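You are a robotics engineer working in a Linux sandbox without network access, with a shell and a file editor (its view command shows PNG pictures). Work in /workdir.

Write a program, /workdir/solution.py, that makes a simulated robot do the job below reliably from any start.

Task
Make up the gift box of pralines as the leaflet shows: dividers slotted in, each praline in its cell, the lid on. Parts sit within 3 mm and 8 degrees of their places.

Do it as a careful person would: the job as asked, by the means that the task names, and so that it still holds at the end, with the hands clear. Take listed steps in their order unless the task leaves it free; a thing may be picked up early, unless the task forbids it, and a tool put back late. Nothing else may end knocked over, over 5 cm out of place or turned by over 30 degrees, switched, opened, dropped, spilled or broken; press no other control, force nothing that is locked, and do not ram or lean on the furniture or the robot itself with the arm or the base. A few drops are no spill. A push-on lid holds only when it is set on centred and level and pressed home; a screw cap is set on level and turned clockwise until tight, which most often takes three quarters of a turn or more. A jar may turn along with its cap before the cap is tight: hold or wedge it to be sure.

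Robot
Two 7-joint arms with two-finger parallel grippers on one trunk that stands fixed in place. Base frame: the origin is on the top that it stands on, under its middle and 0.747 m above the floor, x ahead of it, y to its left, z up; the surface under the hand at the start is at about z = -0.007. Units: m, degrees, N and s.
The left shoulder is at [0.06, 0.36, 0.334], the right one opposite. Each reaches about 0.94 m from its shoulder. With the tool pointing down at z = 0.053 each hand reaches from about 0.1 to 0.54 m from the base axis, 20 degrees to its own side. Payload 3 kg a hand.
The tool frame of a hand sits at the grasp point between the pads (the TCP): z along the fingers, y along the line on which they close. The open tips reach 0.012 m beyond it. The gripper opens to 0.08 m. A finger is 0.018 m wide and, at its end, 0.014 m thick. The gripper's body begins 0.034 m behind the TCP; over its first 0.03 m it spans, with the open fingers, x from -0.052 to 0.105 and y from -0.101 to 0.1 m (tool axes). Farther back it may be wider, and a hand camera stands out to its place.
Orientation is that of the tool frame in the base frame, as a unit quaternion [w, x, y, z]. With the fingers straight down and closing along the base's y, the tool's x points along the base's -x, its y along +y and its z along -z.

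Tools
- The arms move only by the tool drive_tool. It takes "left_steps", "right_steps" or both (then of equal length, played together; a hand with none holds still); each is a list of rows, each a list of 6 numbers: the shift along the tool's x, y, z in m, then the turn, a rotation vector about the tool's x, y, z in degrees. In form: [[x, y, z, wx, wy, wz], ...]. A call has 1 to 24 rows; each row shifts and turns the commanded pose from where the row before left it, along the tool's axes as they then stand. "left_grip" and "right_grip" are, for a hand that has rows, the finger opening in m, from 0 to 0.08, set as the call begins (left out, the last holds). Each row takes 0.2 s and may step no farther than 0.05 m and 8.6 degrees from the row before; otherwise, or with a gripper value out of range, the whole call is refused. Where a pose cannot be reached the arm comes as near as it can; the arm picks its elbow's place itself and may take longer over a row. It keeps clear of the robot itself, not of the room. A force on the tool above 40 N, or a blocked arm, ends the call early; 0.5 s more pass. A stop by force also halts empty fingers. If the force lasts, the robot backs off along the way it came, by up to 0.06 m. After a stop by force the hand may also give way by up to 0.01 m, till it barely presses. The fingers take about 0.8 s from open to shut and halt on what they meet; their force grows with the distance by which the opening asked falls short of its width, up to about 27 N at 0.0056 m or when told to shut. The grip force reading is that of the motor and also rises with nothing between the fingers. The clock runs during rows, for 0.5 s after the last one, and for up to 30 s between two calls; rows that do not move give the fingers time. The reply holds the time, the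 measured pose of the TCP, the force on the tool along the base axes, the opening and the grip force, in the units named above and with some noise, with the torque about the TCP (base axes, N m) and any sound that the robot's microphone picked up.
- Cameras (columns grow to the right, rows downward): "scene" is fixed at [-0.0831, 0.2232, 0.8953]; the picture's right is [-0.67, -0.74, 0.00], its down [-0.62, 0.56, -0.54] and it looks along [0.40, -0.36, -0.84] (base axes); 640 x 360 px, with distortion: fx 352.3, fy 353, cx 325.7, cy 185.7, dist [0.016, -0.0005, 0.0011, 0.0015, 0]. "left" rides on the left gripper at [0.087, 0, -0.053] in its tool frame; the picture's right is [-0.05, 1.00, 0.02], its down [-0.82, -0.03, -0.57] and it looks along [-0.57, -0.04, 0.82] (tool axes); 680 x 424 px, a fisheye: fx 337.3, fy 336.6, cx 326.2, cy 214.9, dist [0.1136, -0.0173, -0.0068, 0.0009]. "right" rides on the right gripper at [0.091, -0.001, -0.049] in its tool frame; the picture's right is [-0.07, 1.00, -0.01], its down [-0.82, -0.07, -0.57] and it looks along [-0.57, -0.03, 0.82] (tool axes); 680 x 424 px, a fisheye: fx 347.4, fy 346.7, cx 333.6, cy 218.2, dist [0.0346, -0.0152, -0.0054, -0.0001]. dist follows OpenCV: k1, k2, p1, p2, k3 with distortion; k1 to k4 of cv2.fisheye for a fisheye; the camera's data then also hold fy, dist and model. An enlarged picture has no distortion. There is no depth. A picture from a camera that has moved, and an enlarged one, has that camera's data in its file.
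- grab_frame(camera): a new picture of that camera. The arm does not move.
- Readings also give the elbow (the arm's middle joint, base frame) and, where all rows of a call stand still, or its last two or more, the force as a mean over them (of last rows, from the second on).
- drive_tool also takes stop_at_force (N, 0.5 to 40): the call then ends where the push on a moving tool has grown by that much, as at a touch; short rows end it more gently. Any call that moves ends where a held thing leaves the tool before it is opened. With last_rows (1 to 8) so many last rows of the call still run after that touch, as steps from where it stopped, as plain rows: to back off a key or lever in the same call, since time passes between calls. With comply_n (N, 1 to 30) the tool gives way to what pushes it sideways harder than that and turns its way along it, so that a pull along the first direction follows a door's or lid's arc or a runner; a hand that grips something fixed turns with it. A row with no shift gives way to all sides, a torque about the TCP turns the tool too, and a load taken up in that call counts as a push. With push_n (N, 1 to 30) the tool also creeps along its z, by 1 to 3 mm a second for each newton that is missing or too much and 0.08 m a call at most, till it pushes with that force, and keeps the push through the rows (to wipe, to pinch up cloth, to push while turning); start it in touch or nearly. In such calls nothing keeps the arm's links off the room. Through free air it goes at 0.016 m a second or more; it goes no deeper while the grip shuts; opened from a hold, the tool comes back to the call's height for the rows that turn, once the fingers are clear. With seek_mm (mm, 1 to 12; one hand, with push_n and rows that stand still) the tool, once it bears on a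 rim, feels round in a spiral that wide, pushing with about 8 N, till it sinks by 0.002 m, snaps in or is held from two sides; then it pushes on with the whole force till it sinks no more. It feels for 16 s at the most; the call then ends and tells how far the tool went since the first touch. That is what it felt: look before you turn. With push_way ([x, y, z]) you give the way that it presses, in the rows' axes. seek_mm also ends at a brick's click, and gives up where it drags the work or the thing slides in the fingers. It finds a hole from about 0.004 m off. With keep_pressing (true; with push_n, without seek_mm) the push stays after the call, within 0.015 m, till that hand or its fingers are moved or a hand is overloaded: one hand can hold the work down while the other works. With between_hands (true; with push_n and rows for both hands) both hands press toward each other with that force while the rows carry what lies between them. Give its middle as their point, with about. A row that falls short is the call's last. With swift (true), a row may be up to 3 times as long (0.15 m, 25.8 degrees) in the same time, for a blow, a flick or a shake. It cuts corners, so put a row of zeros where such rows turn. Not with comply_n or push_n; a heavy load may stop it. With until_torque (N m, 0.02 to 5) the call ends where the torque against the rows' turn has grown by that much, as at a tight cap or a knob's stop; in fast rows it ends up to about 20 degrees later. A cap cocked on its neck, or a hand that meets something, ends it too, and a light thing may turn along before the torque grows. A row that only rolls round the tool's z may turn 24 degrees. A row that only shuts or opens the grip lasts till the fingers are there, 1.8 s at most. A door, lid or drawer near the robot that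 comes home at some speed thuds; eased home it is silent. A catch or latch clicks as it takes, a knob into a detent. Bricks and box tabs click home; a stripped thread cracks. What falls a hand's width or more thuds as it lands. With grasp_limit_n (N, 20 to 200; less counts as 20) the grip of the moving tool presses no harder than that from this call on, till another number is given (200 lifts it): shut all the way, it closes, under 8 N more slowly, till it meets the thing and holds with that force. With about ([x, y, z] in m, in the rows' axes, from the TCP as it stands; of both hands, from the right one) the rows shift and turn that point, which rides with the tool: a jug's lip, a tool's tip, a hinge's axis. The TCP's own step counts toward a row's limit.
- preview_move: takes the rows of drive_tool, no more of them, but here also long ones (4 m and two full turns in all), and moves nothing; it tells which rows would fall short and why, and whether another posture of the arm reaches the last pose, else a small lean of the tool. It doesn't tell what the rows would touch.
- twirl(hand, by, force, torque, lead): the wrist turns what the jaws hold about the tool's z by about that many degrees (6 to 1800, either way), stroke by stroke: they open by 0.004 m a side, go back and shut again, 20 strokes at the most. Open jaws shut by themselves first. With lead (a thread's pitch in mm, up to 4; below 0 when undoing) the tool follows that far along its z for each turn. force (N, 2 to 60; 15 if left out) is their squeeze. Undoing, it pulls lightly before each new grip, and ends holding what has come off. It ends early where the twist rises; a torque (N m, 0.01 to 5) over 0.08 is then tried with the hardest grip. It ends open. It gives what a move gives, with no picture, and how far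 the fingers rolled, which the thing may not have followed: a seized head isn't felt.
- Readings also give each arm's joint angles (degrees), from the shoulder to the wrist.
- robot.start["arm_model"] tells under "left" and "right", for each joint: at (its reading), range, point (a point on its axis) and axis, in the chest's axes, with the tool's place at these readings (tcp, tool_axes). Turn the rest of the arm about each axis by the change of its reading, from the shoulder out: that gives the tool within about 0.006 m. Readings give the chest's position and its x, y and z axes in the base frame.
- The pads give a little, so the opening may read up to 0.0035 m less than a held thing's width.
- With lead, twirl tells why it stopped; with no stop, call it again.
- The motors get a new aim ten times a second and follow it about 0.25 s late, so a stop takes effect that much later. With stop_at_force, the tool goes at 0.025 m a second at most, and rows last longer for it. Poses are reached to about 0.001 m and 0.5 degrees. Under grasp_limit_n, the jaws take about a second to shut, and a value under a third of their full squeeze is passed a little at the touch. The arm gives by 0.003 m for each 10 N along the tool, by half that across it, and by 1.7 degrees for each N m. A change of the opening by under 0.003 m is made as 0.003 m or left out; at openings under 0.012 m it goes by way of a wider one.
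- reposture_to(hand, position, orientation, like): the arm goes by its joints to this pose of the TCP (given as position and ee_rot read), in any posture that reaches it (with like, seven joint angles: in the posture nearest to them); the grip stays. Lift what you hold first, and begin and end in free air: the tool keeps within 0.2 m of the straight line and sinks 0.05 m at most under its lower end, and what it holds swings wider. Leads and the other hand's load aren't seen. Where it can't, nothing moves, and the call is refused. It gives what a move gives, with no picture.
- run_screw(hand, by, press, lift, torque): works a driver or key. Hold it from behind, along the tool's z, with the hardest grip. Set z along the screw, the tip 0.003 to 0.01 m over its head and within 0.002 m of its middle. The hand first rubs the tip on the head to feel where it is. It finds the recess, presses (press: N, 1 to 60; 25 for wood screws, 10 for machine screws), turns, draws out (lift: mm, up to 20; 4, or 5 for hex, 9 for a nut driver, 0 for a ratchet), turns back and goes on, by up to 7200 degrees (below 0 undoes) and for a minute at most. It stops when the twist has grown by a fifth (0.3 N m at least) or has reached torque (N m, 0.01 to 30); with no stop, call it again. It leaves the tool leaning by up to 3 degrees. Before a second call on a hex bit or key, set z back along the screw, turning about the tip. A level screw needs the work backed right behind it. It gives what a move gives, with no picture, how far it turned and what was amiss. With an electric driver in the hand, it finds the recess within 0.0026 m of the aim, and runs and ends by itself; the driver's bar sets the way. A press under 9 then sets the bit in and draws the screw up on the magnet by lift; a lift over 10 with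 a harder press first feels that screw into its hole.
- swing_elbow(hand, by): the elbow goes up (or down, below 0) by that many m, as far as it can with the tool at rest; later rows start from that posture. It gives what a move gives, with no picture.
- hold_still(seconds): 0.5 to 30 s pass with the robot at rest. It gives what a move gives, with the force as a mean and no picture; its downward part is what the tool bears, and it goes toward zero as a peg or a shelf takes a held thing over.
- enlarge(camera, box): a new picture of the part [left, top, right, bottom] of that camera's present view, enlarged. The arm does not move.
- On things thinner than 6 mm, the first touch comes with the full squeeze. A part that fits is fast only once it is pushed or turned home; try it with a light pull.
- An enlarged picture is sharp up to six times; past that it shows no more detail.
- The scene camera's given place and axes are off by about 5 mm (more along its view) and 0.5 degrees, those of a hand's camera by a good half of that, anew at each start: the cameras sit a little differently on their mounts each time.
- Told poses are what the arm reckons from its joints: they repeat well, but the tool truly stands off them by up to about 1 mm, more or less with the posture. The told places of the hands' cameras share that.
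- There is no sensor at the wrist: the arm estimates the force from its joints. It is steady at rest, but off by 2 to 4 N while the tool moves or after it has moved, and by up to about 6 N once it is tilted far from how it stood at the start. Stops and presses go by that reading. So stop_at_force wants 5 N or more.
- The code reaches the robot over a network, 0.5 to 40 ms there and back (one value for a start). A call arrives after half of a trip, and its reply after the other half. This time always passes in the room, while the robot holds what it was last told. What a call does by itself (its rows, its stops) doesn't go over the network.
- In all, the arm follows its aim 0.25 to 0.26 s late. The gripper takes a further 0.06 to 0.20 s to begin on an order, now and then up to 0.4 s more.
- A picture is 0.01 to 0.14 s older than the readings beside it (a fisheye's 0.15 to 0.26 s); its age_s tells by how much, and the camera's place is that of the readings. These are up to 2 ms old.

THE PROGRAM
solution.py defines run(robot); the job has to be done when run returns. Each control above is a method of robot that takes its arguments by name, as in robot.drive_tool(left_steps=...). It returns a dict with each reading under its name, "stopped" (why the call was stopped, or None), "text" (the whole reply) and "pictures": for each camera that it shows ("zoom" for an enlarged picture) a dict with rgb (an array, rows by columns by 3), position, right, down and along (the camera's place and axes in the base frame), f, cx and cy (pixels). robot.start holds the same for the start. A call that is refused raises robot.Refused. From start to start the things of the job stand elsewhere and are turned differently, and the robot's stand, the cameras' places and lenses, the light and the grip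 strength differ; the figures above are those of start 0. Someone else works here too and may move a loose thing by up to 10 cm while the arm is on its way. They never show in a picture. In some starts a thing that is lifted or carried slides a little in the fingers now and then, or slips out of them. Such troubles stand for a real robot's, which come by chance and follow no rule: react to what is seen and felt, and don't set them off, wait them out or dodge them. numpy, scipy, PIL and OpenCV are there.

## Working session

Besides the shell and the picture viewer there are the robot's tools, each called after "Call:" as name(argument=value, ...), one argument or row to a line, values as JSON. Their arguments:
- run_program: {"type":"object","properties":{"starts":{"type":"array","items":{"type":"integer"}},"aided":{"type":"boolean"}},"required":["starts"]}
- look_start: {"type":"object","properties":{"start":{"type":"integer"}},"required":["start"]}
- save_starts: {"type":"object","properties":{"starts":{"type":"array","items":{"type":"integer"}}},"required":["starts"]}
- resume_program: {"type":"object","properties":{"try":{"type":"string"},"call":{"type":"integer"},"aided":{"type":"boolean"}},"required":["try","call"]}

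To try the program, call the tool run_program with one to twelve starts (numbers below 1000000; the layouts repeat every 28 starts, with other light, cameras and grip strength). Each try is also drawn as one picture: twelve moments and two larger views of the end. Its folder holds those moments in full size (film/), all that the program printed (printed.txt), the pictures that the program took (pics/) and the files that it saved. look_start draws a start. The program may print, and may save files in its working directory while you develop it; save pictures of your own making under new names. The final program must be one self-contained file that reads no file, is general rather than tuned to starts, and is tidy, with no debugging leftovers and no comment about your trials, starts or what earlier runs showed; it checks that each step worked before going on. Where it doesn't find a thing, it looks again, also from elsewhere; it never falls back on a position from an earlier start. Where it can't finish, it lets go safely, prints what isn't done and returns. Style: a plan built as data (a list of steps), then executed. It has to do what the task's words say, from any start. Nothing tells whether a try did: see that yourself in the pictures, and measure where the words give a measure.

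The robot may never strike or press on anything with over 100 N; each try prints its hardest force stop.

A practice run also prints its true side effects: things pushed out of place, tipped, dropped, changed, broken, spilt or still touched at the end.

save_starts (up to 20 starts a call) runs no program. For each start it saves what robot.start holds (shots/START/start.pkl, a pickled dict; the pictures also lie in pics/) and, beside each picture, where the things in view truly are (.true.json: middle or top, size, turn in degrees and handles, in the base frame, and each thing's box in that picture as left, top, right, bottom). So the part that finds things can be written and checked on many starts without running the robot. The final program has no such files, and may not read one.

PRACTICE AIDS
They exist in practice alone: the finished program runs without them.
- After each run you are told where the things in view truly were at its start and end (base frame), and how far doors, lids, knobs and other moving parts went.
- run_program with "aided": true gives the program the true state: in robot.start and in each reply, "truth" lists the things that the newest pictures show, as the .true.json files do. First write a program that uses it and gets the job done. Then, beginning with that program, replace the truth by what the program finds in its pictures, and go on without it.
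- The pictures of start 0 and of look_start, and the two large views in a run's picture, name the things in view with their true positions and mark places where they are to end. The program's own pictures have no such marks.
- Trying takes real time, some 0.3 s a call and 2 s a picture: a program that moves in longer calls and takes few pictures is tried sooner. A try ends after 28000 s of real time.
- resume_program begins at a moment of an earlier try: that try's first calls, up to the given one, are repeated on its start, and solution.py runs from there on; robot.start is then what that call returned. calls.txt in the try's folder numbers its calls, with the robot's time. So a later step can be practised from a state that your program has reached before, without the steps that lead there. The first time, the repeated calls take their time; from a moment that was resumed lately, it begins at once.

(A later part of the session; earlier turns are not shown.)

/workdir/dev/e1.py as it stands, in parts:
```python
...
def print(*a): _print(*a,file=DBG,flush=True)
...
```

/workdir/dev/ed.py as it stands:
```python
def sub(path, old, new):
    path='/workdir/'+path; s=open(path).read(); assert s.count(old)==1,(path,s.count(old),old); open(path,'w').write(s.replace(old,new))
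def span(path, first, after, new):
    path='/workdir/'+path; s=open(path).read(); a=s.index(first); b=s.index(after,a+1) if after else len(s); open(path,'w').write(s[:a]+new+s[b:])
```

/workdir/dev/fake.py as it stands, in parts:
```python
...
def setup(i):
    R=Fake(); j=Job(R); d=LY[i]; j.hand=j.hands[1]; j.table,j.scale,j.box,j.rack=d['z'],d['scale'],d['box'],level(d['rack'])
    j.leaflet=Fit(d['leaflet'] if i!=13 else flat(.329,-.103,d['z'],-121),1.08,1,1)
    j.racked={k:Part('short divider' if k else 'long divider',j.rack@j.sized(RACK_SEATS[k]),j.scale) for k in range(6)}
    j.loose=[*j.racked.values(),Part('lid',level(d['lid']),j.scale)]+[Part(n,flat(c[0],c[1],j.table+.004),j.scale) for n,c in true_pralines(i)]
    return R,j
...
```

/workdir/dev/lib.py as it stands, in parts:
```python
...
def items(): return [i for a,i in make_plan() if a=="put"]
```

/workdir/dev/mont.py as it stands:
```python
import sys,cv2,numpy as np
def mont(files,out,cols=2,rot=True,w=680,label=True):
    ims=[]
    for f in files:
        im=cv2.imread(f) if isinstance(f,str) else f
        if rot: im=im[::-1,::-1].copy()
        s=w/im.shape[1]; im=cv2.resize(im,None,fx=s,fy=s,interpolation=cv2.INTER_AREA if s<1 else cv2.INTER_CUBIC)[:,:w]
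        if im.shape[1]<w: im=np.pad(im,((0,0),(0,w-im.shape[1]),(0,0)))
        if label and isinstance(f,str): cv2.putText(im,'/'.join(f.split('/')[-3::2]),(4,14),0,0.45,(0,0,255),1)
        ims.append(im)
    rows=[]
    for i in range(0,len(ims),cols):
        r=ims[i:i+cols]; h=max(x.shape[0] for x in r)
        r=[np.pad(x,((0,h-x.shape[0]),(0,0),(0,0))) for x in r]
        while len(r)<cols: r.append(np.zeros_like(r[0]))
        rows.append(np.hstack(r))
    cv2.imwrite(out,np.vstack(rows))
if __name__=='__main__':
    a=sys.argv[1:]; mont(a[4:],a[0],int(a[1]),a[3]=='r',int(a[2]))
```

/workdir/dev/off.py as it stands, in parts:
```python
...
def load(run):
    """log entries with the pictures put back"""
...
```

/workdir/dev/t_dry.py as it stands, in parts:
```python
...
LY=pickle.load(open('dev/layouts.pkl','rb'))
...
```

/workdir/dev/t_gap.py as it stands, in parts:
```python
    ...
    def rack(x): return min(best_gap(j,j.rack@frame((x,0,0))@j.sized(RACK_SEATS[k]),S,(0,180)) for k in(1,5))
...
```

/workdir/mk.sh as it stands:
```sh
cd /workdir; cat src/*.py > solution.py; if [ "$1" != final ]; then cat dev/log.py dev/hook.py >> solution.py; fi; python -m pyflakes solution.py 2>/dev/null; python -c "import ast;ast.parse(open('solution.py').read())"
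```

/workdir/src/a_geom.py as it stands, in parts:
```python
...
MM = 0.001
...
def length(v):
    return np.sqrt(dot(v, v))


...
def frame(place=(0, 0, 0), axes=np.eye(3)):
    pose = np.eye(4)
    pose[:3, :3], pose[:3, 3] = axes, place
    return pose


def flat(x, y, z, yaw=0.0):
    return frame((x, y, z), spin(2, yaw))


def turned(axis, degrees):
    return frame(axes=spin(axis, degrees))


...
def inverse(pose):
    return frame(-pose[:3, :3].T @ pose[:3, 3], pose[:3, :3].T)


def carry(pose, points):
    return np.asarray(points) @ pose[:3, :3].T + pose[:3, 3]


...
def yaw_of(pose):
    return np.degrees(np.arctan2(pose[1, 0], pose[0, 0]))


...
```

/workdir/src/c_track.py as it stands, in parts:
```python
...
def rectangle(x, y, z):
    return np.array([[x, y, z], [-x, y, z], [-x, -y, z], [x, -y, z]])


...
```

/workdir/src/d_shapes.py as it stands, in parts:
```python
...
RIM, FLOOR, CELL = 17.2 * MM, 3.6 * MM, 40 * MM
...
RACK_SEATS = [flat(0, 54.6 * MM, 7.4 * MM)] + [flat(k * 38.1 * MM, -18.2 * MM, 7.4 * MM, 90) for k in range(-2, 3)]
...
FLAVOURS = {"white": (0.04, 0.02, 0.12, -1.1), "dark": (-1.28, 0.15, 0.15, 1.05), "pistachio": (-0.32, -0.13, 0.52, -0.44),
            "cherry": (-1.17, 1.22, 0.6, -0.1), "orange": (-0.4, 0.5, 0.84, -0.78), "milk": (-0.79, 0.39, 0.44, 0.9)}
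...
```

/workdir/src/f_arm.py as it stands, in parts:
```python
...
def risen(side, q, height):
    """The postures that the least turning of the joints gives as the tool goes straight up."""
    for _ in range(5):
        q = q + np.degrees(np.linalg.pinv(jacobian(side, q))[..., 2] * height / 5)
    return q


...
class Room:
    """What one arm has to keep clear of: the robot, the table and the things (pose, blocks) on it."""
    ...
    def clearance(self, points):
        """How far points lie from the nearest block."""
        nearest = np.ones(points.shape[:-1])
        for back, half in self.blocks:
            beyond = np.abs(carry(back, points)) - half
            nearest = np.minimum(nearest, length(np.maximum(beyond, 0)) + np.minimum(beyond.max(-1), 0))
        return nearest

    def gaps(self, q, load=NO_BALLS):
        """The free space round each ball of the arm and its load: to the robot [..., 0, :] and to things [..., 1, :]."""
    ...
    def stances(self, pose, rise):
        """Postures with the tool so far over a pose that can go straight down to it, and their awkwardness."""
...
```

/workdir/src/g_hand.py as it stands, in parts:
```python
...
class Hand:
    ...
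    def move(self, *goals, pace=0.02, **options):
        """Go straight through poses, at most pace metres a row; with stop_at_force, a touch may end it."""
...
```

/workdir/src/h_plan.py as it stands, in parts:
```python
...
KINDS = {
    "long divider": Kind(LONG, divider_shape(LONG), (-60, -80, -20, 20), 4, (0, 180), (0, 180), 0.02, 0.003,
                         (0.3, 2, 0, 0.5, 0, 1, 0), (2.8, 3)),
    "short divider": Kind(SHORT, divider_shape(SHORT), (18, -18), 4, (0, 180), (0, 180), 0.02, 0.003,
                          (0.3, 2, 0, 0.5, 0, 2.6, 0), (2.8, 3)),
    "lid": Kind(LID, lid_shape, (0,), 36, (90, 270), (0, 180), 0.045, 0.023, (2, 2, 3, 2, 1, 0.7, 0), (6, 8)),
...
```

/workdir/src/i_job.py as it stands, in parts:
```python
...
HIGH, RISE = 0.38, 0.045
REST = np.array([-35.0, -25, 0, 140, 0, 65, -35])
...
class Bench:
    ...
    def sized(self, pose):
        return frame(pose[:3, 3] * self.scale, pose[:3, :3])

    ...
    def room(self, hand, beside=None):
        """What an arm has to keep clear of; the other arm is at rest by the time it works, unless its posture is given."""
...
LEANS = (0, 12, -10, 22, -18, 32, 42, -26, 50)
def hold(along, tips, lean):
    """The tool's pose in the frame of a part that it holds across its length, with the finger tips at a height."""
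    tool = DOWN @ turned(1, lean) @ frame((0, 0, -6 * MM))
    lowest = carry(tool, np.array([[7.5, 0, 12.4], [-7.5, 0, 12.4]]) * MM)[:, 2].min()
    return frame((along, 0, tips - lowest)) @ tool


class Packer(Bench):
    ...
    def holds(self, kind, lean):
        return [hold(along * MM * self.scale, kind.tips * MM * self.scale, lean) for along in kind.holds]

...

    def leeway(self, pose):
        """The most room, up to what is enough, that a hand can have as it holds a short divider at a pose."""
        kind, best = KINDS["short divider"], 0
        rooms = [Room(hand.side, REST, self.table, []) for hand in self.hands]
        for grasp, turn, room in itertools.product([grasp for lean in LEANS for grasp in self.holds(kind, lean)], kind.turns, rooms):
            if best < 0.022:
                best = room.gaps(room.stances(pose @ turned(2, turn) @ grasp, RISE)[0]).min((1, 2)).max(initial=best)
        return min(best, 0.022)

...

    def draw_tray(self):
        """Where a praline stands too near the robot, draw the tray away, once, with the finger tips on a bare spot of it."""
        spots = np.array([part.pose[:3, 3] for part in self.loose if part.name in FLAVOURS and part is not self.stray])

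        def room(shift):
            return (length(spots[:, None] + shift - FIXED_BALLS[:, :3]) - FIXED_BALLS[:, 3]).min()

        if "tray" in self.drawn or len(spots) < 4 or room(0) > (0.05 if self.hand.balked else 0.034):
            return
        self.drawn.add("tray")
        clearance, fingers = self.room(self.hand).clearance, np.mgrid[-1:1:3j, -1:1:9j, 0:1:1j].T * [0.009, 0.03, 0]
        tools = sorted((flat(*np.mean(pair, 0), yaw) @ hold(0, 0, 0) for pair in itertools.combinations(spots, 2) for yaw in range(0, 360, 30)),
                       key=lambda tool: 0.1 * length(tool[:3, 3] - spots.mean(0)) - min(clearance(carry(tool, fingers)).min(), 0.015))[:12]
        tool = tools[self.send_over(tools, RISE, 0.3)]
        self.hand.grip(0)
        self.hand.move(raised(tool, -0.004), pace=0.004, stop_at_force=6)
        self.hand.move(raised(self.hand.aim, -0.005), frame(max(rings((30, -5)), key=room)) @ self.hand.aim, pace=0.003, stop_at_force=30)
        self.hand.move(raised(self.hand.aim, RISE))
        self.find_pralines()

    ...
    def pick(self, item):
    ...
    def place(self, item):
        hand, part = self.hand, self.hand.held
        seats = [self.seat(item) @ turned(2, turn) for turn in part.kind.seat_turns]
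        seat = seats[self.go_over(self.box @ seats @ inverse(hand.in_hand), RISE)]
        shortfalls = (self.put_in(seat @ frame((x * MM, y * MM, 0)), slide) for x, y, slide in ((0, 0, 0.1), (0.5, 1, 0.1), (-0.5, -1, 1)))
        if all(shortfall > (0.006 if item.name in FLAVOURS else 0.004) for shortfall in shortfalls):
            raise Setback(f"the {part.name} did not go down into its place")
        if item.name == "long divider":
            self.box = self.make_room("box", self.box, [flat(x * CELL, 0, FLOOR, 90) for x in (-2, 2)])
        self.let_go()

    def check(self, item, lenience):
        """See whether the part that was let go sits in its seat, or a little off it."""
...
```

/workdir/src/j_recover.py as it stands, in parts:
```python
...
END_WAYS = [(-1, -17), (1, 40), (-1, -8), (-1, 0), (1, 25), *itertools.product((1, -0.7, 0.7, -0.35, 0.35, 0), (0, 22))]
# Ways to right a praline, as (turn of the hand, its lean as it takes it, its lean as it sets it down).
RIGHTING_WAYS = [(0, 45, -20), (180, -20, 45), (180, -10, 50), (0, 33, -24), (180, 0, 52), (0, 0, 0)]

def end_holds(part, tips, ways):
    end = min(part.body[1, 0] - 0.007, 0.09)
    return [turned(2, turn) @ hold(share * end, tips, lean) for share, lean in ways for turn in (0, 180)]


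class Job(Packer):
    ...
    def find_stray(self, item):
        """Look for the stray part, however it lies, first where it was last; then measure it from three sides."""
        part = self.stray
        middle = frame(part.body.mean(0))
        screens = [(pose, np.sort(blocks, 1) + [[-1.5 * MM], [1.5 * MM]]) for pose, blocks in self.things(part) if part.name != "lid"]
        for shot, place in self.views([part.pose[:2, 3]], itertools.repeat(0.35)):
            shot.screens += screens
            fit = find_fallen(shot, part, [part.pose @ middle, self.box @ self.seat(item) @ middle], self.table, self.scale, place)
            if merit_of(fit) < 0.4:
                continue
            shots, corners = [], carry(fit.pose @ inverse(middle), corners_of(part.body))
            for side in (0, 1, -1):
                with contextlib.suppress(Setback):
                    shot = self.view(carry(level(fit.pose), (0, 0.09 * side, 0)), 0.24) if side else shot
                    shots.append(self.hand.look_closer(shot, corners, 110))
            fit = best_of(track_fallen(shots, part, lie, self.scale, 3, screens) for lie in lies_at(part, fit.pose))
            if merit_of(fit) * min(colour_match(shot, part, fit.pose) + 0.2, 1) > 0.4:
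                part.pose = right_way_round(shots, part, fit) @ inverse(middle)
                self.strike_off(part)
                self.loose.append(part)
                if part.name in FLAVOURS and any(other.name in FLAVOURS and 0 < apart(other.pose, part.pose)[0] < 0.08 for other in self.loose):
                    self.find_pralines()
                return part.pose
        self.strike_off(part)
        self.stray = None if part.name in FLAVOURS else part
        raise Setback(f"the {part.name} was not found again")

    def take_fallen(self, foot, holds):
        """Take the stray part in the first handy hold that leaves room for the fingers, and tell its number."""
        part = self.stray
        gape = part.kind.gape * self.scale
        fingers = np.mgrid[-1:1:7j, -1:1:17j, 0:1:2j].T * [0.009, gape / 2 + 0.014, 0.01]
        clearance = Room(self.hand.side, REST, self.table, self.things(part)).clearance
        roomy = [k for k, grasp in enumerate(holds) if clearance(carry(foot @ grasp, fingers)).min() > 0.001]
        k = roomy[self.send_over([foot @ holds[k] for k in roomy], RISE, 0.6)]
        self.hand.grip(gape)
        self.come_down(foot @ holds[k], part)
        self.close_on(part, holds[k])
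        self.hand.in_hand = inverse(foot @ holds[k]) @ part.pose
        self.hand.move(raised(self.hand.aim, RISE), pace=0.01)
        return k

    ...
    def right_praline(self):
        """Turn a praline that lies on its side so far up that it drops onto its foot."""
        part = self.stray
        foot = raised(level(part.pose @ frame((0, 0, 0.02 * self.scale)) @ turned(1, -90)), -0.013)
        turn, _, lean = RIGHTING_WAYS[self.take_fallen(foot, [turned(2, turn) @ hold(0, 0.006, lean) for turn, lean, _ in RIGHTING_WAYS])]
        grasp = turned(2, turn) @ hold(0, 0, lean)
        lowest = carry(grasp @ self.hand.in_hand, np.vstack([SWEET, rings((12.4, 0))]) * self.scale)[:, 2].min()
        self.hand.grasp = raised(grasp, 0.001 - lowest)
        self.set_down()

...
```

```bash
cd /workdir; cat dev/fake.py | head -c 6000; cat dev/probe_slip.py; cat dev/resume.py | head -c 2500
```

```text
"""kinematic fake robot: the real job code, with fits that return their priors.  fake.py [layouts]"""
from lib import *
import lib
from multiprocessing import Pool
from t_dry import true_pralines, LY
class Fake:
    class Refused(Exception): pass
    def __init__(s):
        s.q={k:REST.copy() for k in MIRROR}; s.aim={k:tool_pose(k,REST) for k in MIRROR}; s.o={k:.08 for k in MIRROR}; s.f={k:0 for k in MIRROR}; s.width=.003; s.n=0; s.short=0
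        st=pickle.load(open('shots/0/start.pkl','rb')); s.pic=st['pictures']; s.mount={k:inverse(toolpose(st,k))@told_camera(s.pic[k]) for k in MIRROR}; s.start=s.reply()
    def reply(s):
        r={'stopped':None}; s.n+=1
        for k in MIRROR:
            T=tool_pose(k,s.q[k]); x,y,z,w=Rotation.from_matrix(T[:3,:3]).as_quat()
            r.update({k+'_position':T[:3,3],k+'_ee_rot':[w,x,y,z],k+'_joint angles':s.q[k].copy(),k+'_opening':s.o[k],k+'_finger_force':s.f[k]})
        return r
    def hold_still(s,**k): return s.reply()
    def reposture_to(s,hand,position,orientation,like): s.q[hand]=np.array(like); s.aim[hand]=tool_pose(hand,like); return s.reply()
    def drive_tool(s,**kw):
        for k in MIRROR:
            rows=np.array(kw.get(k+'_steps',np.zeros((0,6)))); assert len(rows)<=24 and (length(rows[:,:3])<=.05).all() and (length(rows[:,3:])<=8.6).all()
            for row in rows:
                s.aim[k]=s.aim[k]@nudge(row)
                for _ in range(3):
                    T=tool_pose(k,s.q[k]); e=np.r_[s.aim[k][:3,3]-T[:3,3],Rotation.from_matrix(s.aim[k][:3,:3]@T[:3,:3].T).as_rotvec()]
                    s.q[k]=np.clip(s.q[k]+np.degrees(np.linalg.pinv(jacobian(k,s.q[k]))@e),*LIMITS.T)
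            if k+'_grip' in kw: s.o[k]=max(kw[k+'_grip'],s.width); s.f[k]=20*(kw[k+'_grip']<s.width)
        return s.reply()
    def grab_frame(s,camera):
        C=tool_pose(camera,s.q[camera])@s.mount[camera]; s.n+=1
        return {'pictures':{camera:dict(s.pic[camera],position=C[:3,3],right=C[:3,0],down=C[:3,1],along=C[:3,2])}}
    def enlarge(s,camera,box): return {'pictures':{'zoom':s.grab_frame(camera)['pictures'][camera]}}
lib.track=lambda shots,shape,pose,scale,slack,screens=(): Fit(pose,scale,1.,1.)
def setup(i):
    R=Fake(); j=Job(R); d=LY[i]; j.hand=j.hands[1]; j.table,j.scale,j.box,j.rack=d['z'],d['scale'],d['box'],level(d['rack'])
    j.leaflet=Fit(d['leaflet'] if i!=13 else flat(.329,-.103,d['z'],-121),1.08,1,1)
    j.racked={k:Part('short divider' if k else 'long divider',j.rack@j.sized(RACK_SEATS[k]),j.scale) for k in range(6)}
    j.loose=[*j.racked.values(),Part('lid',level(d['lid']),j.scale)]+[Part(n,flat(c[0],c[1],j.table+.004),j.scale) for n,c in true_pralines(i)]
    return R,j
def one(i):
    t0=time.process_time(); R,j=setup(i); out=[]
    for step in items()[:int(os.environ.get('N',99))]:
        R.width=KINDS[step.name].width*j.scale
        try:
            if step.name=='lid': [j.look_over(i) for a,i in make_plan() if a!='put' and i in j.done]
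            j.pick(step); h=j.hand; g=h.grasp; j.place(step); j.check(step,0)
            out.append(h.side[0]+('%d'%round(-np.degrees(np.arcsin(-g[2,0])))).replace('0','',int(abs(g[2,0])<.01)))
        except Setback as e:
            out.append('!'+str(e)[4:30]+'!'); j.hand.held=None; j.stray=None
    return '%2d %s | %s balked %d calls %d cpu %.0f'%(i,''.join(out),j.drawn or '',sum(len(h.balked) for h in j.hands),R.n,time.process_time()-t0)
if __name__=='__main__':
    for t in Pool(2).map(one,[int(a) for a in sys.argv[1:]] or range(28),1): print(t)
def _run(robot):
    job=resumed(robot,6); dice=np.random.default_rng(int(job.scale*1e4)+SEED); place=job.place; once=set()
    def slipping(item):
        if item not in once:
            once.add(item); slip(job,item,dice,dice.choice([dice.uniform(0,1),1.1],p=[.6,.4])); raise Setback('forced')
        place(item)
    job.place=slipping
    for action,item in make_plan()[6:-1]:
        try: getattr(job,action)(item) if action=='put' or item in job.done else 0
        except Setback as e:
            dbg('!! #%d GAVE UP'%robot._n,e); job.draw_back(); job.empty_hands(); job.stray=None
SEED=0
def resumed(robot,k):
    job=Job(robot); job.racked={}; job.find_dividers=lambda:None; fb=job.find_box
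    def find_box():
        fb(); job.done=items()[:k]; del job.find_box
    job.find_box=find_box; job.survey(); return job
def slip(job,step,dice,share=None):
    """carry toward the seat by rows and lose the part on the way"""
    hand=job.hand; seats=[job.seat(step)@turned(2,t) for t in hand.held.kind.seat_turns]
    _,q,_=job.handiest(hand,job.box@seats@inverse(hand.in_hand),RISE); way=job.room(hand).path(hand.posture,q,hand.load(),0)
    if way is None: way=np.array([hand.posture]*2+[q])
    k=int(np.clip(round((dice.uniform(0,1.1) if share is None else share)*len(way))-1,0,len(way)-2))
    if k: hand.travel(way[k],job.room(hand))
    d=unit(tool_pose(hand.side,way[k+1])[:3,3]-hand.pose[:3,3])*dice.uniform(.015,.035); d[2]=0; o=hand.opening
    try: hand.move(frame(-1.5*d)@hand.aim)
    except Setback: pass
    hand.drive([[*(d@hand.aim[:3,:3]),0,0,0]]*3,o+.007); hand.aim=hand.pose; hand.pause(); hand.aim=hand.pose
    dbg('!! #%d forced slip'%(_L[0]._n-1),step.name,hand.pose[:3,3],'speed %.2f'%(length(d)*5),str(hand.stopped)[:30])
```

```bash
cd /workdir; sed -n 1,60p src/d_shapes.py | head -c 5000; ls; ls tries | tail -n 8
```

```text
# ---------------------------------------------------------------- the things, at their usual size
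# A thing's frame lies under its middle, with x along its length. Their common scale is measured.

def block(x, y, low, high):
    return np.array([[-x, -y, low], [x, y, high]]) * MM


def both_ways(blocks):
    return np.vstack([blocks, blocks * [-1, -1, 1]])


RIM, FLOOR, CELL = 17.2 * MM, 3.6 * MM, 40 * MM
FLANGE, WALL = block(130.6, 50.7, 0, 3.5), block(126.5, 46.6, 3.5, 16.7)
BOX_SIDES = both_ways(np.array([[[120, -46, 3], [126, 46, 16.5]], [[-126, 40, 3], [126, 46, 16.5]]]) * MM)
BOX_STENCIL = [(-145, 145, -64, 64, 0), (-128, 128, -48, 48, 1), (-118, 118, -38, 38, 0.2)]
LONG, SHORT = block(123.15, 1.5, 0, 13.3), block(43.25, 1.5, 0, 13.3)
BOARD = block(118.5, 66, 0, 7.4)
RACK_SEATS = [flat(0, 54.6 * MM, 7.4 * MM)] + [flat(k * 38.1 * MM, -18.2 * MM, 7.4 * MM, 90) for k in range(-2, 3)]
RACK_STENCIL = [(-135, 135, -82, 82, 0), (-118, 118, -66, 66, 0.4)]
LID = block(130.5, 50.4, 0, 32.4)
KNOT, BOW = block(12, 6, 33.4, 51), block(11, 39, 33.4, 54.5)
LID_STENCIL = [(-150, 150, -70, 70, 1), (-132, 132, -52, 52, 0), (-11, 11, -52, 52, 1.2)]
TRAY_FLOOR = 4 * MM
PRALINE = block(13, 13, 0, 25.7)
LEAFLET_FACE = turned(0, 60)
LEAFLET = np.array([[-200, 0, -4], [200, 287, 0]]) * MM
LEAFLET_BERTH, TRAY_BERTH = np.array([[-270, -70, 0], [270, 220, 4]]) * MM, block(40, 40, 0, 4)


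def box_outline(eye):
    lip = edges(rectangle(119.9, 40, 16.7) * MM, -YELLOW, True)
    return np.vstack([outline(eye, corners_of(WALL), YELLOW),
                      unhidden(eye, outline(eye, corners_of(FLANGE), -YELLOW), [WALL]),
                      lip[np.cross(lip[:, 3:6], eye - lip[:, :3])[:, 2] < 0],
                      unhidden(eye, edges(rectangle(119.65, 39.75, 4.2) * MM, -YELLOW, True), BOX_SIDES)])


def box_shape(eye):
    """From nearby the box also shows a dark seam between its wall and its liner."""
    return np.vstack([box_outline(eye), edges(rectangle(124.55, 44.6, 17.2) * MM, -BRIGHT, True),
                      edges(rectangle(123.7, 43.7, 16.85) * MM, BRIGHT, True)])


def divider_shape(body):
    """Its outline, and the upper edges of its ends and notches, which look darker than its top."""
    x, y, z = body[1]
    bevel, faces = (1.5 * MM, [x, 78 * MM, 38 * MM, -2 * MM]) if body is LONG else (0, [x])
    corners = np.vstack([rectangle(x, y, 0), rectangle(x, y, z - bevel), rectangle(x - bevel, y, z)])

    def shape(eye):
        return np.vstack([outline(eye, corners, YELLOW, 2 * MM), *(
            edges([[side * face, side * k * y, z - bevel] for k in (0.8, -0.8)], -BRIGHT, pitch=0.4 * MM)
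            for face in faces for side in (1, -1) if 4 * MM < side * eye[0] - face < 2 * eye[2])])
    return shape


def notch_spots(body):
    """Spots in a divider's middle plane that lie in its notches."""
    along, height = (np.arange(-80, 81, 40), 10.5) if body is LONG else ([0], 2.8)
    return np.array([(x + dx, 0, height + dz) for x in along for dx in (-0.7, 0, 0.7) for dz in (-1, 0, 1)]) * MM
dbg.txt
dev
mk.sh
pics
runs
shots
solution.py
src
src_bak_029
src_bak_039
start0
vls: cannot access 'tries': No such file or directory
```

```bash
cd /workdir; sh mk.sh; cat dev/lib.py | head -c 1500; cat > dev/t18.py <<'E'
from fake import *
i=int(sys.argv[1]); R,j=setup(i)
print('box',j.box[:3,3].round(3),round(yaw_of(j.box)),'rack',j.rack[:3,3].round(3),round(yaw_of(j.rack)))
for step in items()[:int(sys.argv[2])]:
    R.width=KINDS[step.name].width*j.scale
    for nm,f in (('pick',lambda:j.pick(step)),('place',lambda:j.place(step)),('check',lambda:j.check(step,0))):
        try:
            f(); h=j.hand; print(step.name,nm,h.side,h.posture.round(),h.pose[:3,3].round(3),(j.room(h).gaps(h.posture,h.load()).min(1)*1000).round())
        except Setback as e:
            print(nm,'!!',e,[b.round() for b in j.hand.balked]); sys.exit()
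E
python dev/t18.py 18 3 | head -c 2500
```

```text
import os; os.environ['OMP_NUM_THREADS']=os.environ['OPENBLAS_NUM_THREADS']='1'
import sys,glob,os,pickle,time
sys.path.insert(0,'/workdir/dev')
from off import load, rgb
from mont import mont
from scipy.optimize import least_squares
for _f in sorted(glob.glob('/workdir/src/*.py')): exec(compile(open(_f).read(),_f,'exec'))
np.set_printoptions(suppress=True,linewidth=170,precision=4)
def toolpose(r,side):
    q=r[side+'_ee_rot']; return frame(r[side+'_position'],Rotation.from_quat([*q[1:],q[0]]).as_matrix())
def shot(p,corr=np.eye(4)):
    rgb(p); s=p['cam']; t=toolpose(p['last'],s); return Shot(p,t,corr@inverse(t)@told_camera(p),p['last'][s+'_opening'])
def survey(i):
    L,P=load(glob.glob(f'/workdir/runs/00[678]_start{112+i}')[0]); return list({(t['name'],tuple(t['centre'])):t for e in L for t in e[3].get('truth',[])}.values()),[P[k] for k in sorted(P)]
def tonepic(t):
    return np.clip(np.exp(t@np.linalg.inv(TONES))-25,0,255).astype(np.uint8)[...,::-1].copy()
def label(im,s): cv2.putText(im,str(s),(4,14),0,0.45,(0,0,255),1); return im
def marks(shot,shape,f,screens=()):
    pc=shape(carry(inverse(f.pose),shot.eye)/f.scale); pc=pc[shot.sees(carry(f.pose,pc[:,:3]*f.scale),screens)]
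    if len(pc)<8: return None
    _,st,of=Trace(shot,pc,lambda p,m=0: carry(f.pose,p*f.scale)).profiles()
    return carry(f.pose,pc[:,:3]*f.scale),(st*np.exp(-.5*(of/1.2)**2)).max(1)
def overlay(s,ms,k=2,rot=True):
    im=cv2.resize(np.clip(s.smooth,0,255).astype(np.uint8)[...,::-1],None,fx=k,fybox [ 0.181 -0.101 -0.008] -2 rack [ 0.175  0.169 -0.007] -88
long divider pick right [ -0.  42.  58. 138. -75.  28.  26.] [0.234 0.089 0.063] [65. 41.]
long divider place right [-42.  41.  70. 158. -67.  37. -87.] [ 0.264 -0.104  0.057] [26. 34.]
long divider check right [ -0.  27.  75. 139. -36.  61.   8.] [0.176 0.033 0.135] [ 34. 121.]
short divider pick right [ 11.  38.  57. 138. -61.  36. -65.] [0.178 0.091 0.062] [58. 43.]
short divider place right [ 50.  99. 164. 174. 164. -33.  20.] [-0.112 -0.469  0.389] [-17. 234.]
check !! the left hand does not get over the place []
```

```bash
cd /workdir; cat > dev/t18b.py <<'E'
from fake import *
for i in map(int,sys.argv[1:]):
  R,j=setup(i); kind=KINDS['short divider']
  for k in (-2,2):
    seat=j.box@j.sized(flat(k*CELL,0,FLOOR,90)); out=[]
    for h in j.hands:
        room=j.room(h)
        for lean in LEANS:
            for a,g in enumerate(j.holds(kind,lean)):
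                for t in (0,180):
                    q,c=room.stances(seat@turned(2,t)@g,RISE)
                    if len(c): b=c.argmin(); out.append((c[b],h.side,lean,a,t,q[b].round(),(room.gaps(q[b]).min(1)*1000).round(), (room.gaps(risen(h.side,q[b],-RISE)).min(1)*1000).round()))
    out.sort(key=lambda o:o[0]); print(i,k,'leeway',j.leeway(seat))
    if out[0][0]>3:
      for o in out[:8]: print('  %.1f'%o[0],*o[1:])
E
python dev/t18b.py 18 20 | head -c 3000
```

```text
18 -2 leeway 0.022
18 2 leeway 0.022
20 -2 leeway 0.022
20 2 leeway 0.022
```

```bash
cd /workdir; sed -i 's/if out\[0\]\[0\]>3/if k==-2/' dev/t18b.py; python dev/t18b.py 18 | head -c 2000; cat > dev/t18c.py <<'E'
from fake import *
R,j=setup(18); its=items()
R.width=.003; j.pick(its[0]); j.place(its[0]); j.check(its[0],0); j.pick(its[1]); h=j.hand
print('grasp',h.grasp.round(3))
seats=[j.seat(its[1])@turned(2,t) for t in (0,180)]
for p in j.box@seats@inverse(h.in_hand):
    q,c=j.room(h).stances(p,RISE); print(p[:3,3],len(c)); 
    for b in np.argsort(c)[:4]: print('  %.1f'%c[b],q[b].round(),(j.room(h).gaps(q[b],h.load()).min(1)*1000).round(), length(q[b]-h.posture).round())
E
python dev/t18c.py | head -c 2000
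```

```text
18 -2 leeway 0.022
  1.7 left 0 1 0 [  13.   53.   68.  134.  -74.   51. -139.] [14. 88.] [13. 34.]
  2.2 left 12 1 0 [   1.   69.   74.  139.  -98.   56. -130.] [31. 89.] [10. 34.]
  2.7 right 0 1 0 [ 106.   14.  -54.  161. -131.  -16.   96.] [31. 91.] [16. 41.]
  3.2 right -10 1 0 [  21.   10.   40.  165. -132.    2.  104.] [18. 81.] [18. 35.]
  4.7 right -18 0 0 [  -9.   24.   69.  165. -128.   16.   94.] [11. 66.] [13. 22.]
  4.8 right -10 0 180 [ 116.   26.  -46.  147. -145.  -28.  -49.] [18. 76.] [13. 30.]
  4.8 right 12 0 180 [  24.   10.   40.  164. -144.    2.  -61.] [15. 81.] [12. 34.]
  7.1 left 0 0 180 [  3.  84.  80. 133. -93.  79.  44.] [12. 89.] [ 8. 35.]
18 2 leeway 0.022
grasp [[-1.     0.     0.    -0.018]
 [ 0.     1.    -0.     0.   ]
 [-0.     0.    -1.     0.016]
 [ 0.     0.     0.     1.   ]]
[ 0.0987 -0.1165  0.0122] 12
  2.7 [ 106.   14.  -54.  161. -131.  -16.   96.] [31. 43.] 237.0
  2.8 [ 103.   14.  -49.  159. -134.  -16.  102.] [36. 41.] 239.0
  3.1 [ 102.   14.  -45.  158. -136.  -16.  107.] [36. 39.] 240.0
  3.6 [ 100.   14.  -41.  157. -139.  -15.  112.] [37. 38.] 242.0
[ 0.1    -0.0798  0.0122] 20
  24.1 [ 102.   19.  -33.  148. -146.  -19.  -51.] [24. 35.] 164.0
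  24.1 [ 100.   19.  -30.  147. -148.  -19.  -47.] [23. 34.] 164.0
  24.2 [ 103.   19.  -36.  149. -143.  -19.  -54.] [25. 35.] 166.0
  24.2 [  98.   19.  -27.  147. -151.  -18.  -44.] [21. 33.] 163.0
```

```bash
cd /workdir; cat > dev/t_ease.py <<'E'
from fake import *
def ease(j,pose):
    kind=KINDS['short divider']; rooms=[Room(h.side,REST,j.table,[]) for h in j.hands]; best=99; gap=-1
    for lean in LEANS[:5]:
      for g,t,room in itertools.product(j.holds(kind,lean),kind.turns,rooms):
        q,c=room.stances(pose@turned(2,t)@g,RISE)
        if len(c):
            gp=np.minimum(room.gaps(q).min((1,2)),room.gaps(risen(room.side,q,-RISE))[:,0].min(1))
            best=min(best,c.min()); gap=max(gap,gp[c<6].max(initial=-.099))
    return best,gap
def one(i):
    R,j=setup(i); s='%2d box %s'%(i,j.box[:2,3].round(2))
    for x in (-2.5,2.5): s+=' %4.1f/%3d'%tuple(np.multiply(ease(j,j.box@j.sized(flat(x*CELL,0,FLOOR,90))),[1,1000]))
    s+=' | rack %s'%j.rack[:2,3].round(2)
    for k in (1,5): s+=' %4.1f/%3d'%tuple(np.multiply(ease(j,j.rack@j.sized(RACK_SEATS[k])),[1,1000]))
    return s
if __name__=='__main__':
  for t in Pool(2).map(one,range(28),1): print(t)
E
time python dev/t_ease.py | head -c 3000
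```

```text
 0 box [ 0.22 -0.18]  0.0/109 21.1/-99 | rack [0.21 0.12]  0.0/ 39  0.0/ 95
 1 box [0.32 0.21]  0.0/ 36  0.0/106 | rack [0.32 0.46]  0.0/117  0.6/ 74
 2 box [0.28 0.08]  0.0/111  0.3/ 33 | rack [0.28 0.44]  0.0/109  8.7/-99
 3 box [ 0.26 -0.17]  0.0/103  0.0/107 | rack [0.17 0.16] 99.0/-1000  0.0/ 90
 4 box [0.28 0.12]  0.0/108  0.0/ 97 | rack [0.25 0.43]  0.1/ 83  2.5/ 50
 5 box [ 0.31 -0.12]  0.0/134  0.0/ 94 | rack [0.18 0.15] 99.0/-1000  0.0/103
 6 box [ 0.21 -0.14]  4.3/  9  0.0/107 | rack [0.23 0.15]  2.1/ 16  0.0/109
 7 box [ 0.28 -0.08]  0.0/117  0.0/ 67 | rack [0.27 0.15]  0.0/ 95  0.0/112
 8 box [0.17 0.15]  3.1/ 23  0.0/109 | rack [0.26 0.37]  0.3/ 77  1.0/ 65
 9 box [0.28 0.02]  0.0/110  0.2/ 28 | rack [0.27 0.23]  0.8/ 66  0.0/112
10 box [0.27 0.12]  0.0/ 75  0.0/108 | rack [0.26 0.48]  0.0/ 98  0.0/ 89
11 box [0.3  0.14]  0.0/ 71  0.0/108 | rack [0.3 0.4]  0.0/113  2.3/ 39
12 box [0.28 0.02]  0.0/ 65  0.0/109 | rack [0.29 0.25]  0.0/ 93  0.0/111
13 box [0.22 0.16] 99.0/-1000  0.0/106 | rack [0.41 0.44]  0.0/116  0.0/114
14 box [0.21 0.11]  0.1/ 36  0.0/113 | rack [0.31 0.34]  0.0/114  0.0/ 79
15 box [0.27 0.22]  0.0/107 19.8/-99 | rack [0.24 0.48]  0.0/ 97  2.3/ 23
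16 box [ 0.32 -0.2 ]  0.0/105  1.6/ 50 | rack [0.19 0.12]  0.0/ 81  0.0/ 56
17 box [ 0.35 -0.08]  0.0/ 97  0.0/107 | rack [0.24 0.23]  1.8/ 63  0.0/100
18 box [ 0.18 -0.1 ]  3.1/ 16  0.0/107 | rack [0.17 0.17]  9.9/-99  0.0/ 85
19 box [0.34 0.01]  0.0/107  0.0/ 96 | rack [0.24 0.28]  2.5/ 25  0.0/ 83
20 box [ 0.22 -0.05]  0.0/ 50  0.0/115 | rack [0.23 0.24]  2.4/ 48  0.0/ 96
21 box [ 0.28 -0.1 ]  0.0/105  0.0/108 | rack [0.24 0.17] 25.2/-99  0.0/109
22 box [ 0.25 -0.19]  0.0/104 20.3/-99 | rack [0.19 0.13]  0.0/ 54  0.0/ 77
23 box [ 0.36 -0.11]  0.0/104  0.0/107 | rack [0.22 0.16] 27.6/-99  0.0/109
24 box [ 0.33 -0.2 ]  0.0/ 78  0.0/108 | rack [0.18 0.12]  0.0/ 53  0.0/ 58
25 box [ 0.28 -0.04]  0.0/ 82  0.0/109 | rack [0.27 0.27]  0.6/ 67  0.0/101
26 box [ 0.29 -0.05]  0.0/107  0.0/107 | rack [0.29 0.23]  0.4/ 82  0.0/110
27 box [0.3  0.11]  0.0/108  0.0/ 90 | rack [0.39 0.36]  0.0/116  0.0/113
real	0m25.769s
user	0m49.367s
sys	0m0.159s
```

```bash
cd /workdir/dev; python - <<'E'
from ed import *
span('src/i_job.py','    def leeway(self, pose):','    def draw_tray(self):','''    def awkwardness(self, pose):
        """How awkward it is, at best, to hold a short divider at a pose."""
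        kind, rooms = KINDS["short divider"], [Room(hand.side, REST, self.table, []) for hand in self.hands]
        return min(abs(lean) / 12 + room.stances(pose @ turned(2, turn) @ grasp, RISE)[1].min(initial=30)
                   for lean in LEANS for grasp in self.holds(kind, lean) for turn in kind.turns for room in rooms)

    def make_room(self, name, carrier, seats):
        """Where the rack or the box stands too near the robot, draw it away, once, by the divider held in it."""
        def cost(shift):
            return max(self.awkwardness(carrier @ frame((shift, 0, 0)) @ self.sized(seat)) for seat in seats) + 60 * abs(shift)

        if name in self.drawn or not seats:
            return carrier
        self.drawn.add(name)
        shift = frame(min((0, 0.025, -0.025, 0.04, -0.04), key=cost) * carrier[:3, 0])
        self.hand.move(shift @ self.hand.aim, pace=0.003, stop_at_force=10)
        return shift @ carrier

''')
E
cd /workdir; cat > dev/t_ease.py <<'E'
from fake import *
def rect(P,x,y): return carry(P,rectangle(x,y,0)*MM)
def dist(A,B):
    def pts(R): return np.vstack([np.linspace(R[k],R[(k+1)%4],30) for k in range(4)])[:,:2]
    d=min(min(-cv2.pointPolygonTest((Q[:,:2]*1000).astype(np.float32),tuple(p*1000),True) for p in pts(P)) for P,Q in ((A,B),(B,A))); return d
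def one(i):
    R,j=setup(i); s='%2d'%i; d=LY[i]; k=j.scale
    sh={}
    for nm,c,seats in (('box',j.box,[flat(x*CELL,0,FLOOR,90) for x in (-2.5,2.5)]),('rack',j.rack,[RACK_SEATS[1],RACK_SEATS[5]])):
        S=(0,.025,-.025,.04,-.04); cs=np.array([max(j.awkwardness(c@frame((x,0,0))@j.sized(t)) for t in seats) for x in S]); b=np.argmin(cs+60*np.abs(S)); sh[nm]=S[b]
        if b: s+=' %s %s -> %d'%(nm,cs.round(1),S[b]*1000)
    for f in (0,1):
      P={'box':rect(j.box@frame((f*sh['box'],0,0)),131*k,51*k),'rack':rect(j.rack@frame((f*sh['rack'],0,0)),123*k,66*k),'lid':rect(d['lid'],131*k,51*k),'leaf':rect(j.leaflet.pose@frame((0,.07,0)),210,80)}
      pr=np.array([p.pose[:3,3] for p in j.loose if p.name in FLAVOURS])
      for nm in sh:
        if sh[nm]: s+=' | %s: %s'%(nm[0],' '.join('%s%d'%(o[:2],dist(P[nm],P[o])) for o in P if o!=nm and dist(P[nm],P[o])<50))+' pr%d'%min(-cv2.pointPolygonTest((P[nm][:,:2]*1000).astype(np.float32),tuple(p[:2]*1000),True) for p in pr)
    return s
if __name__=='__main__':
  for t in Pool(2).map(one,range(28),1):
    if len(t)>3: print(t)
E
time python dev/t_ease.py | head -c 3500
```

```text
 0 box [14.3 30.   4.4 30.   3.1] -> -40 | b:  pr184 | b:  pr184
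 3 rack [30.  17.5 30.   7.3 30. ] -> 40 | r: li21 pr434 | r: bo31 li21 pr394
 5 rack [30.  19.2 30.   8.8 30. ] -> 40 | r:  pr363 | r:  pr323
 6 box [ 6.2  2.2 20.8  1.8 30. ] -> 25 rack [3.6 1.6 4.7 1.5 5.9] -> 25 | b: ra44 pr105 | r: bo44 pr326 | b: ra12 pr105 | r: bo12 pr301
 9 box [2.  3.2 0.  4.4 0. ] -> -25 | b: ra31 pr99 | b: ra31 pr99
13 box [30.  23.3 30.  12.3 30. ] -> 40 | b:  pr110 | b: le46 pr94
15 box [ 8.1 16.5  3.6 20.3  2.3] -> -40 | b:  pr174 | b: le20 pr174
18 box [3.1 1.1 4.4 1.3 9.1] -> 25 | b:  pr82 | b:  pr73
21 rack [12.2  4.7 29.3  2.6 30. ] -> 40 | r:  pr305 | r: bo41 pr267
22 box [ 5.6 13.2  3.9 18.   3.9] -> -25 | b:  pr116 | b:  pr125
23 rack [15.5  4.8 30.   2.5 30. ] -> 40 | r:  pr357 | r: bo31 pr317
real	2m29.520s
user	4m50.774s
sys	0m0.350s
```

```bash
cd /workdir/dev; python - <<'E'
from ed import *
span('src/i_job.py','        if name in self.drawn or not seats:','    def draw_tray(self):','''        shift = 0 if name in self.drawn or not seats or cost(0) < 2.4 else min((0, 0.025, -0.025, 0.04, -0.04), key=cost)
        if shift:
            self.drawn.add(name)
            self.hand.move(frame(shift * carrier[:3, 0]) @ self.hand.aim, pace=0.003, stop_at_force=10)
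        return carrier @ frame((shift, 0, 0))

''')
sub('src/i_job.py','for x in (-2, 2)])','for x in (-2.5, 2.5)])')
span('src/j_recover.py','# Ways to right a praline','\n\ndef end_holds','''# Ways to right a praline, as (turn of the hand, its lean as it takes it, its lean as it sets it down, the tips' height
# in mm). The last ones only lift it out of a crowd or a cell.
RIGHTING_WAYS = [(0, 45, -20, 6), (180, -20, 45, 6), (180, -10, 50, 6), (0, 33, -24, 6), (180, 0, 52, 6),
                 *((turn, 0, 0, tips) for tips in (6, 12.5, 14) for turn in (0, 180))]
''')
sub('src/j_recover.py','''        turn, _, lean = RIGHTING_WAYS[self.take_fallen(foot, [turned(2, turn) @ hold(0, 0.006, lean) for turn, lean, _ in RIGHTING_WAYS])]
''','''        holds = [turned(2, turn) @ hold(0, tips * MM, lean) for turn, lean, _, tips in RIGHTING_WAYS]
        turn, _, lean, _ = RIGHTING_WAYS[self.take_fallen(foot, holds)]
''')
sub('src/j_recover.py','''        roomy = [k for k, grasp in enumerate(holds) if clearance(carry(foot @ grasp, fingers)).min() > 0.001]
''','''        roomy = [k for k, grasp in enumerate(holds) if clearance(carry(foot @ grasp, fingers)).min() > 0.001] or [-2, -1]
''')
sub('src/j_recover.py','that leaves room for the fingers, and tell its number."""','that leaves room for the fingers, else in a last one; tell its number."""')
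sub('src/j_recover.py','+ 0.2, 1) > 0.4:','+ 0.2, 1) > (0.5 if part.name in FLAVOURS else 0.4):')
E
cd /workdir
sh mk.sh; time python dev/fake.py 18 0 6 15 22 13 | head -c 2000
```

```text
18 r-10rr12r22r22r42ll12lllr12r-10r22l-10lr!and reaches both a milk an!l | {'box'} balked 0 calls 542 cpu 62
 0 lll22r12r12r22r32rr-10rrr22r22r12rl-18rl-18l | {'box'} balked 0 calls 575 cpu 56
 6 rl22rrr12r22r32r32rl-26r-18r12r22r42r32r12l-10l-18l | {'rack', 'box'} balked 0 calls 564 cpu 90
15 l-10ll42l32l32l42l12l-10r-18l-10rl22rl12ll42ll-10l-10 | {'box'} balked 0 calls 587 cpu 82
22 lrr-18r12r12r32r22rr32r22r12r42r12rrr32rr22l | {'box'} balked 0 calls 529 cpu 61
13 l-10l12ll12ll22ll32l-10r32r-10l12l-26l-26l32l-26r-26l22r | {'box'} balked 0 calls 588 cpu 106
real	4m13.741s
user	7m37.930s
sys	0m0.303s
```

```bash
cd /workdir; sed -i 's/for tips in (6, 12.5, 14)/for tips in (6, 11, 14.5)/' src/j_recover.py; sh mk.sh; cat dev/resume.py dev/probe_slip.py >> solution.py; cat dev/ev.py | head -c 1500; cat dev/judge.py | head -c 1800
```

```text
"""ev.py run [a b]: events with the true state of pralines that are not upright or lie off the tray"""
from lib import *
import re
run=glob.glob('runs/'+sys.argv[1]+'*')[0]; L,P=load(run); a,b=map(int,sys.argv[2:4]) if len(sys.argv)>2 else (0,1e9); out=''; name=''
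def tr(n,p):
    for k in range(n,n-12,-1):
        c=[t for t in (L[k][3].get('truth') or [] if isinstance(L[k][3],dict) else []) if name.split()[0] in t['name'] and length(np.array(t['centre'][:2])-p[:2])<.03]
        if c: return '%s t%d'%(((c[0]['centre']-p)*1e3).round().astype(int).tolist(),c[0]['tilt'])
    return 'no truth'
S=[]
for l in open(run+'/dbg.txt'):
    m=re.search(r'#(\d+)',l)
    if not m or not a<=int(m[1])<=b: continue
    n=int(m[1])
    f=re.match(r' +#\d+ find_stray p \[(.*?)\] yaw.*tilt \[(.*?)\].*score (\S+) share (\S+)',l)
    if f:
        S.append((float(f[3])*float(f[4])**.5,np.array(f[1].split(),float)/1e3,np.degrees(np.arcsin(min(1,length(np.radians(np.array(f[2].split(),float))))))))
        if len(S)==4: s=max(S,key=lambda s:s[0]); out+=' <%d %.2f %s t%.0f|%s>'%(n,s[0],(s[1]*1e3).round().astype(int).tolist(),s[2],tr(n,s[1])); S=[]
    elif 'forced slip' in l: name=l.split('slip ')[1].split(' [')[0]; out+='\n%d SLIP %s %s'%(n,name,(np.array(l.split('[')[1].split(']')[0].split(),float)*1e3).round().astype(int).tolist())
    elif l.startswith('!!') and 'recover:' not in l: out+=' !%d %s'%(n,l.split(' ',2)[2].strip()[:52])
    elif re.match(r'#\d+ (right_praline|right_divider|hand_over|"""judge.py run : last true place of every part relative to the box (aided runs)"""
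from lib import *
for run in sorted(glob.glob('runs/'+sys.argv[1]+'*')):
    L,P=load(run); last={}; s=None
    plan=items()
    for n,name,kw,r in L:
        tr=r.get('truth') or []
        b=[t for t in tr if 'praline box' in t['name']]
        if b: box=b[0]; s=max(box['size'])/.2612
        if not tr or s is None: continue
        B=flat(*box['centre'][:2],box['centre'][2]-box['size'][2]/2,box['yaw'])
        if not b and not any('lid' in t['name'] for t in tr): continue
        for t in tr:
            p=carry(inverse(B),t['centre'])
            for k,st in enumerate(plan):
                if st.name.split()[0] in t['name'] and t is not box and 'praline box' not in t['name'] and (b or st.name=='lid'):
                    d=p-np.array(st.seat[:3])*s-[0,0,t['size'][2]/2]
                    if length(d[:2])<.019: last[k]=(n,d*1e3,t.get('tilt',0),(t['yaw']-box['yaw']+45)%90-45)
    print(run[5:],'scale %.3f'%s,[l.split()[1] for l in open(run+'/dbg.txt') if l.startswith('scale')],' '.join((plan[k].name[:2]+('%.1f'%length(last[k][1][:2])+('z%.0f'%last[k][1][2] if abs(last[k][1][2])>1.4 or k==18 else '')+('t%d'%last[k][2] if last[k][2] else '') if k in last else ':NONE')) for k in range(19)))
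```

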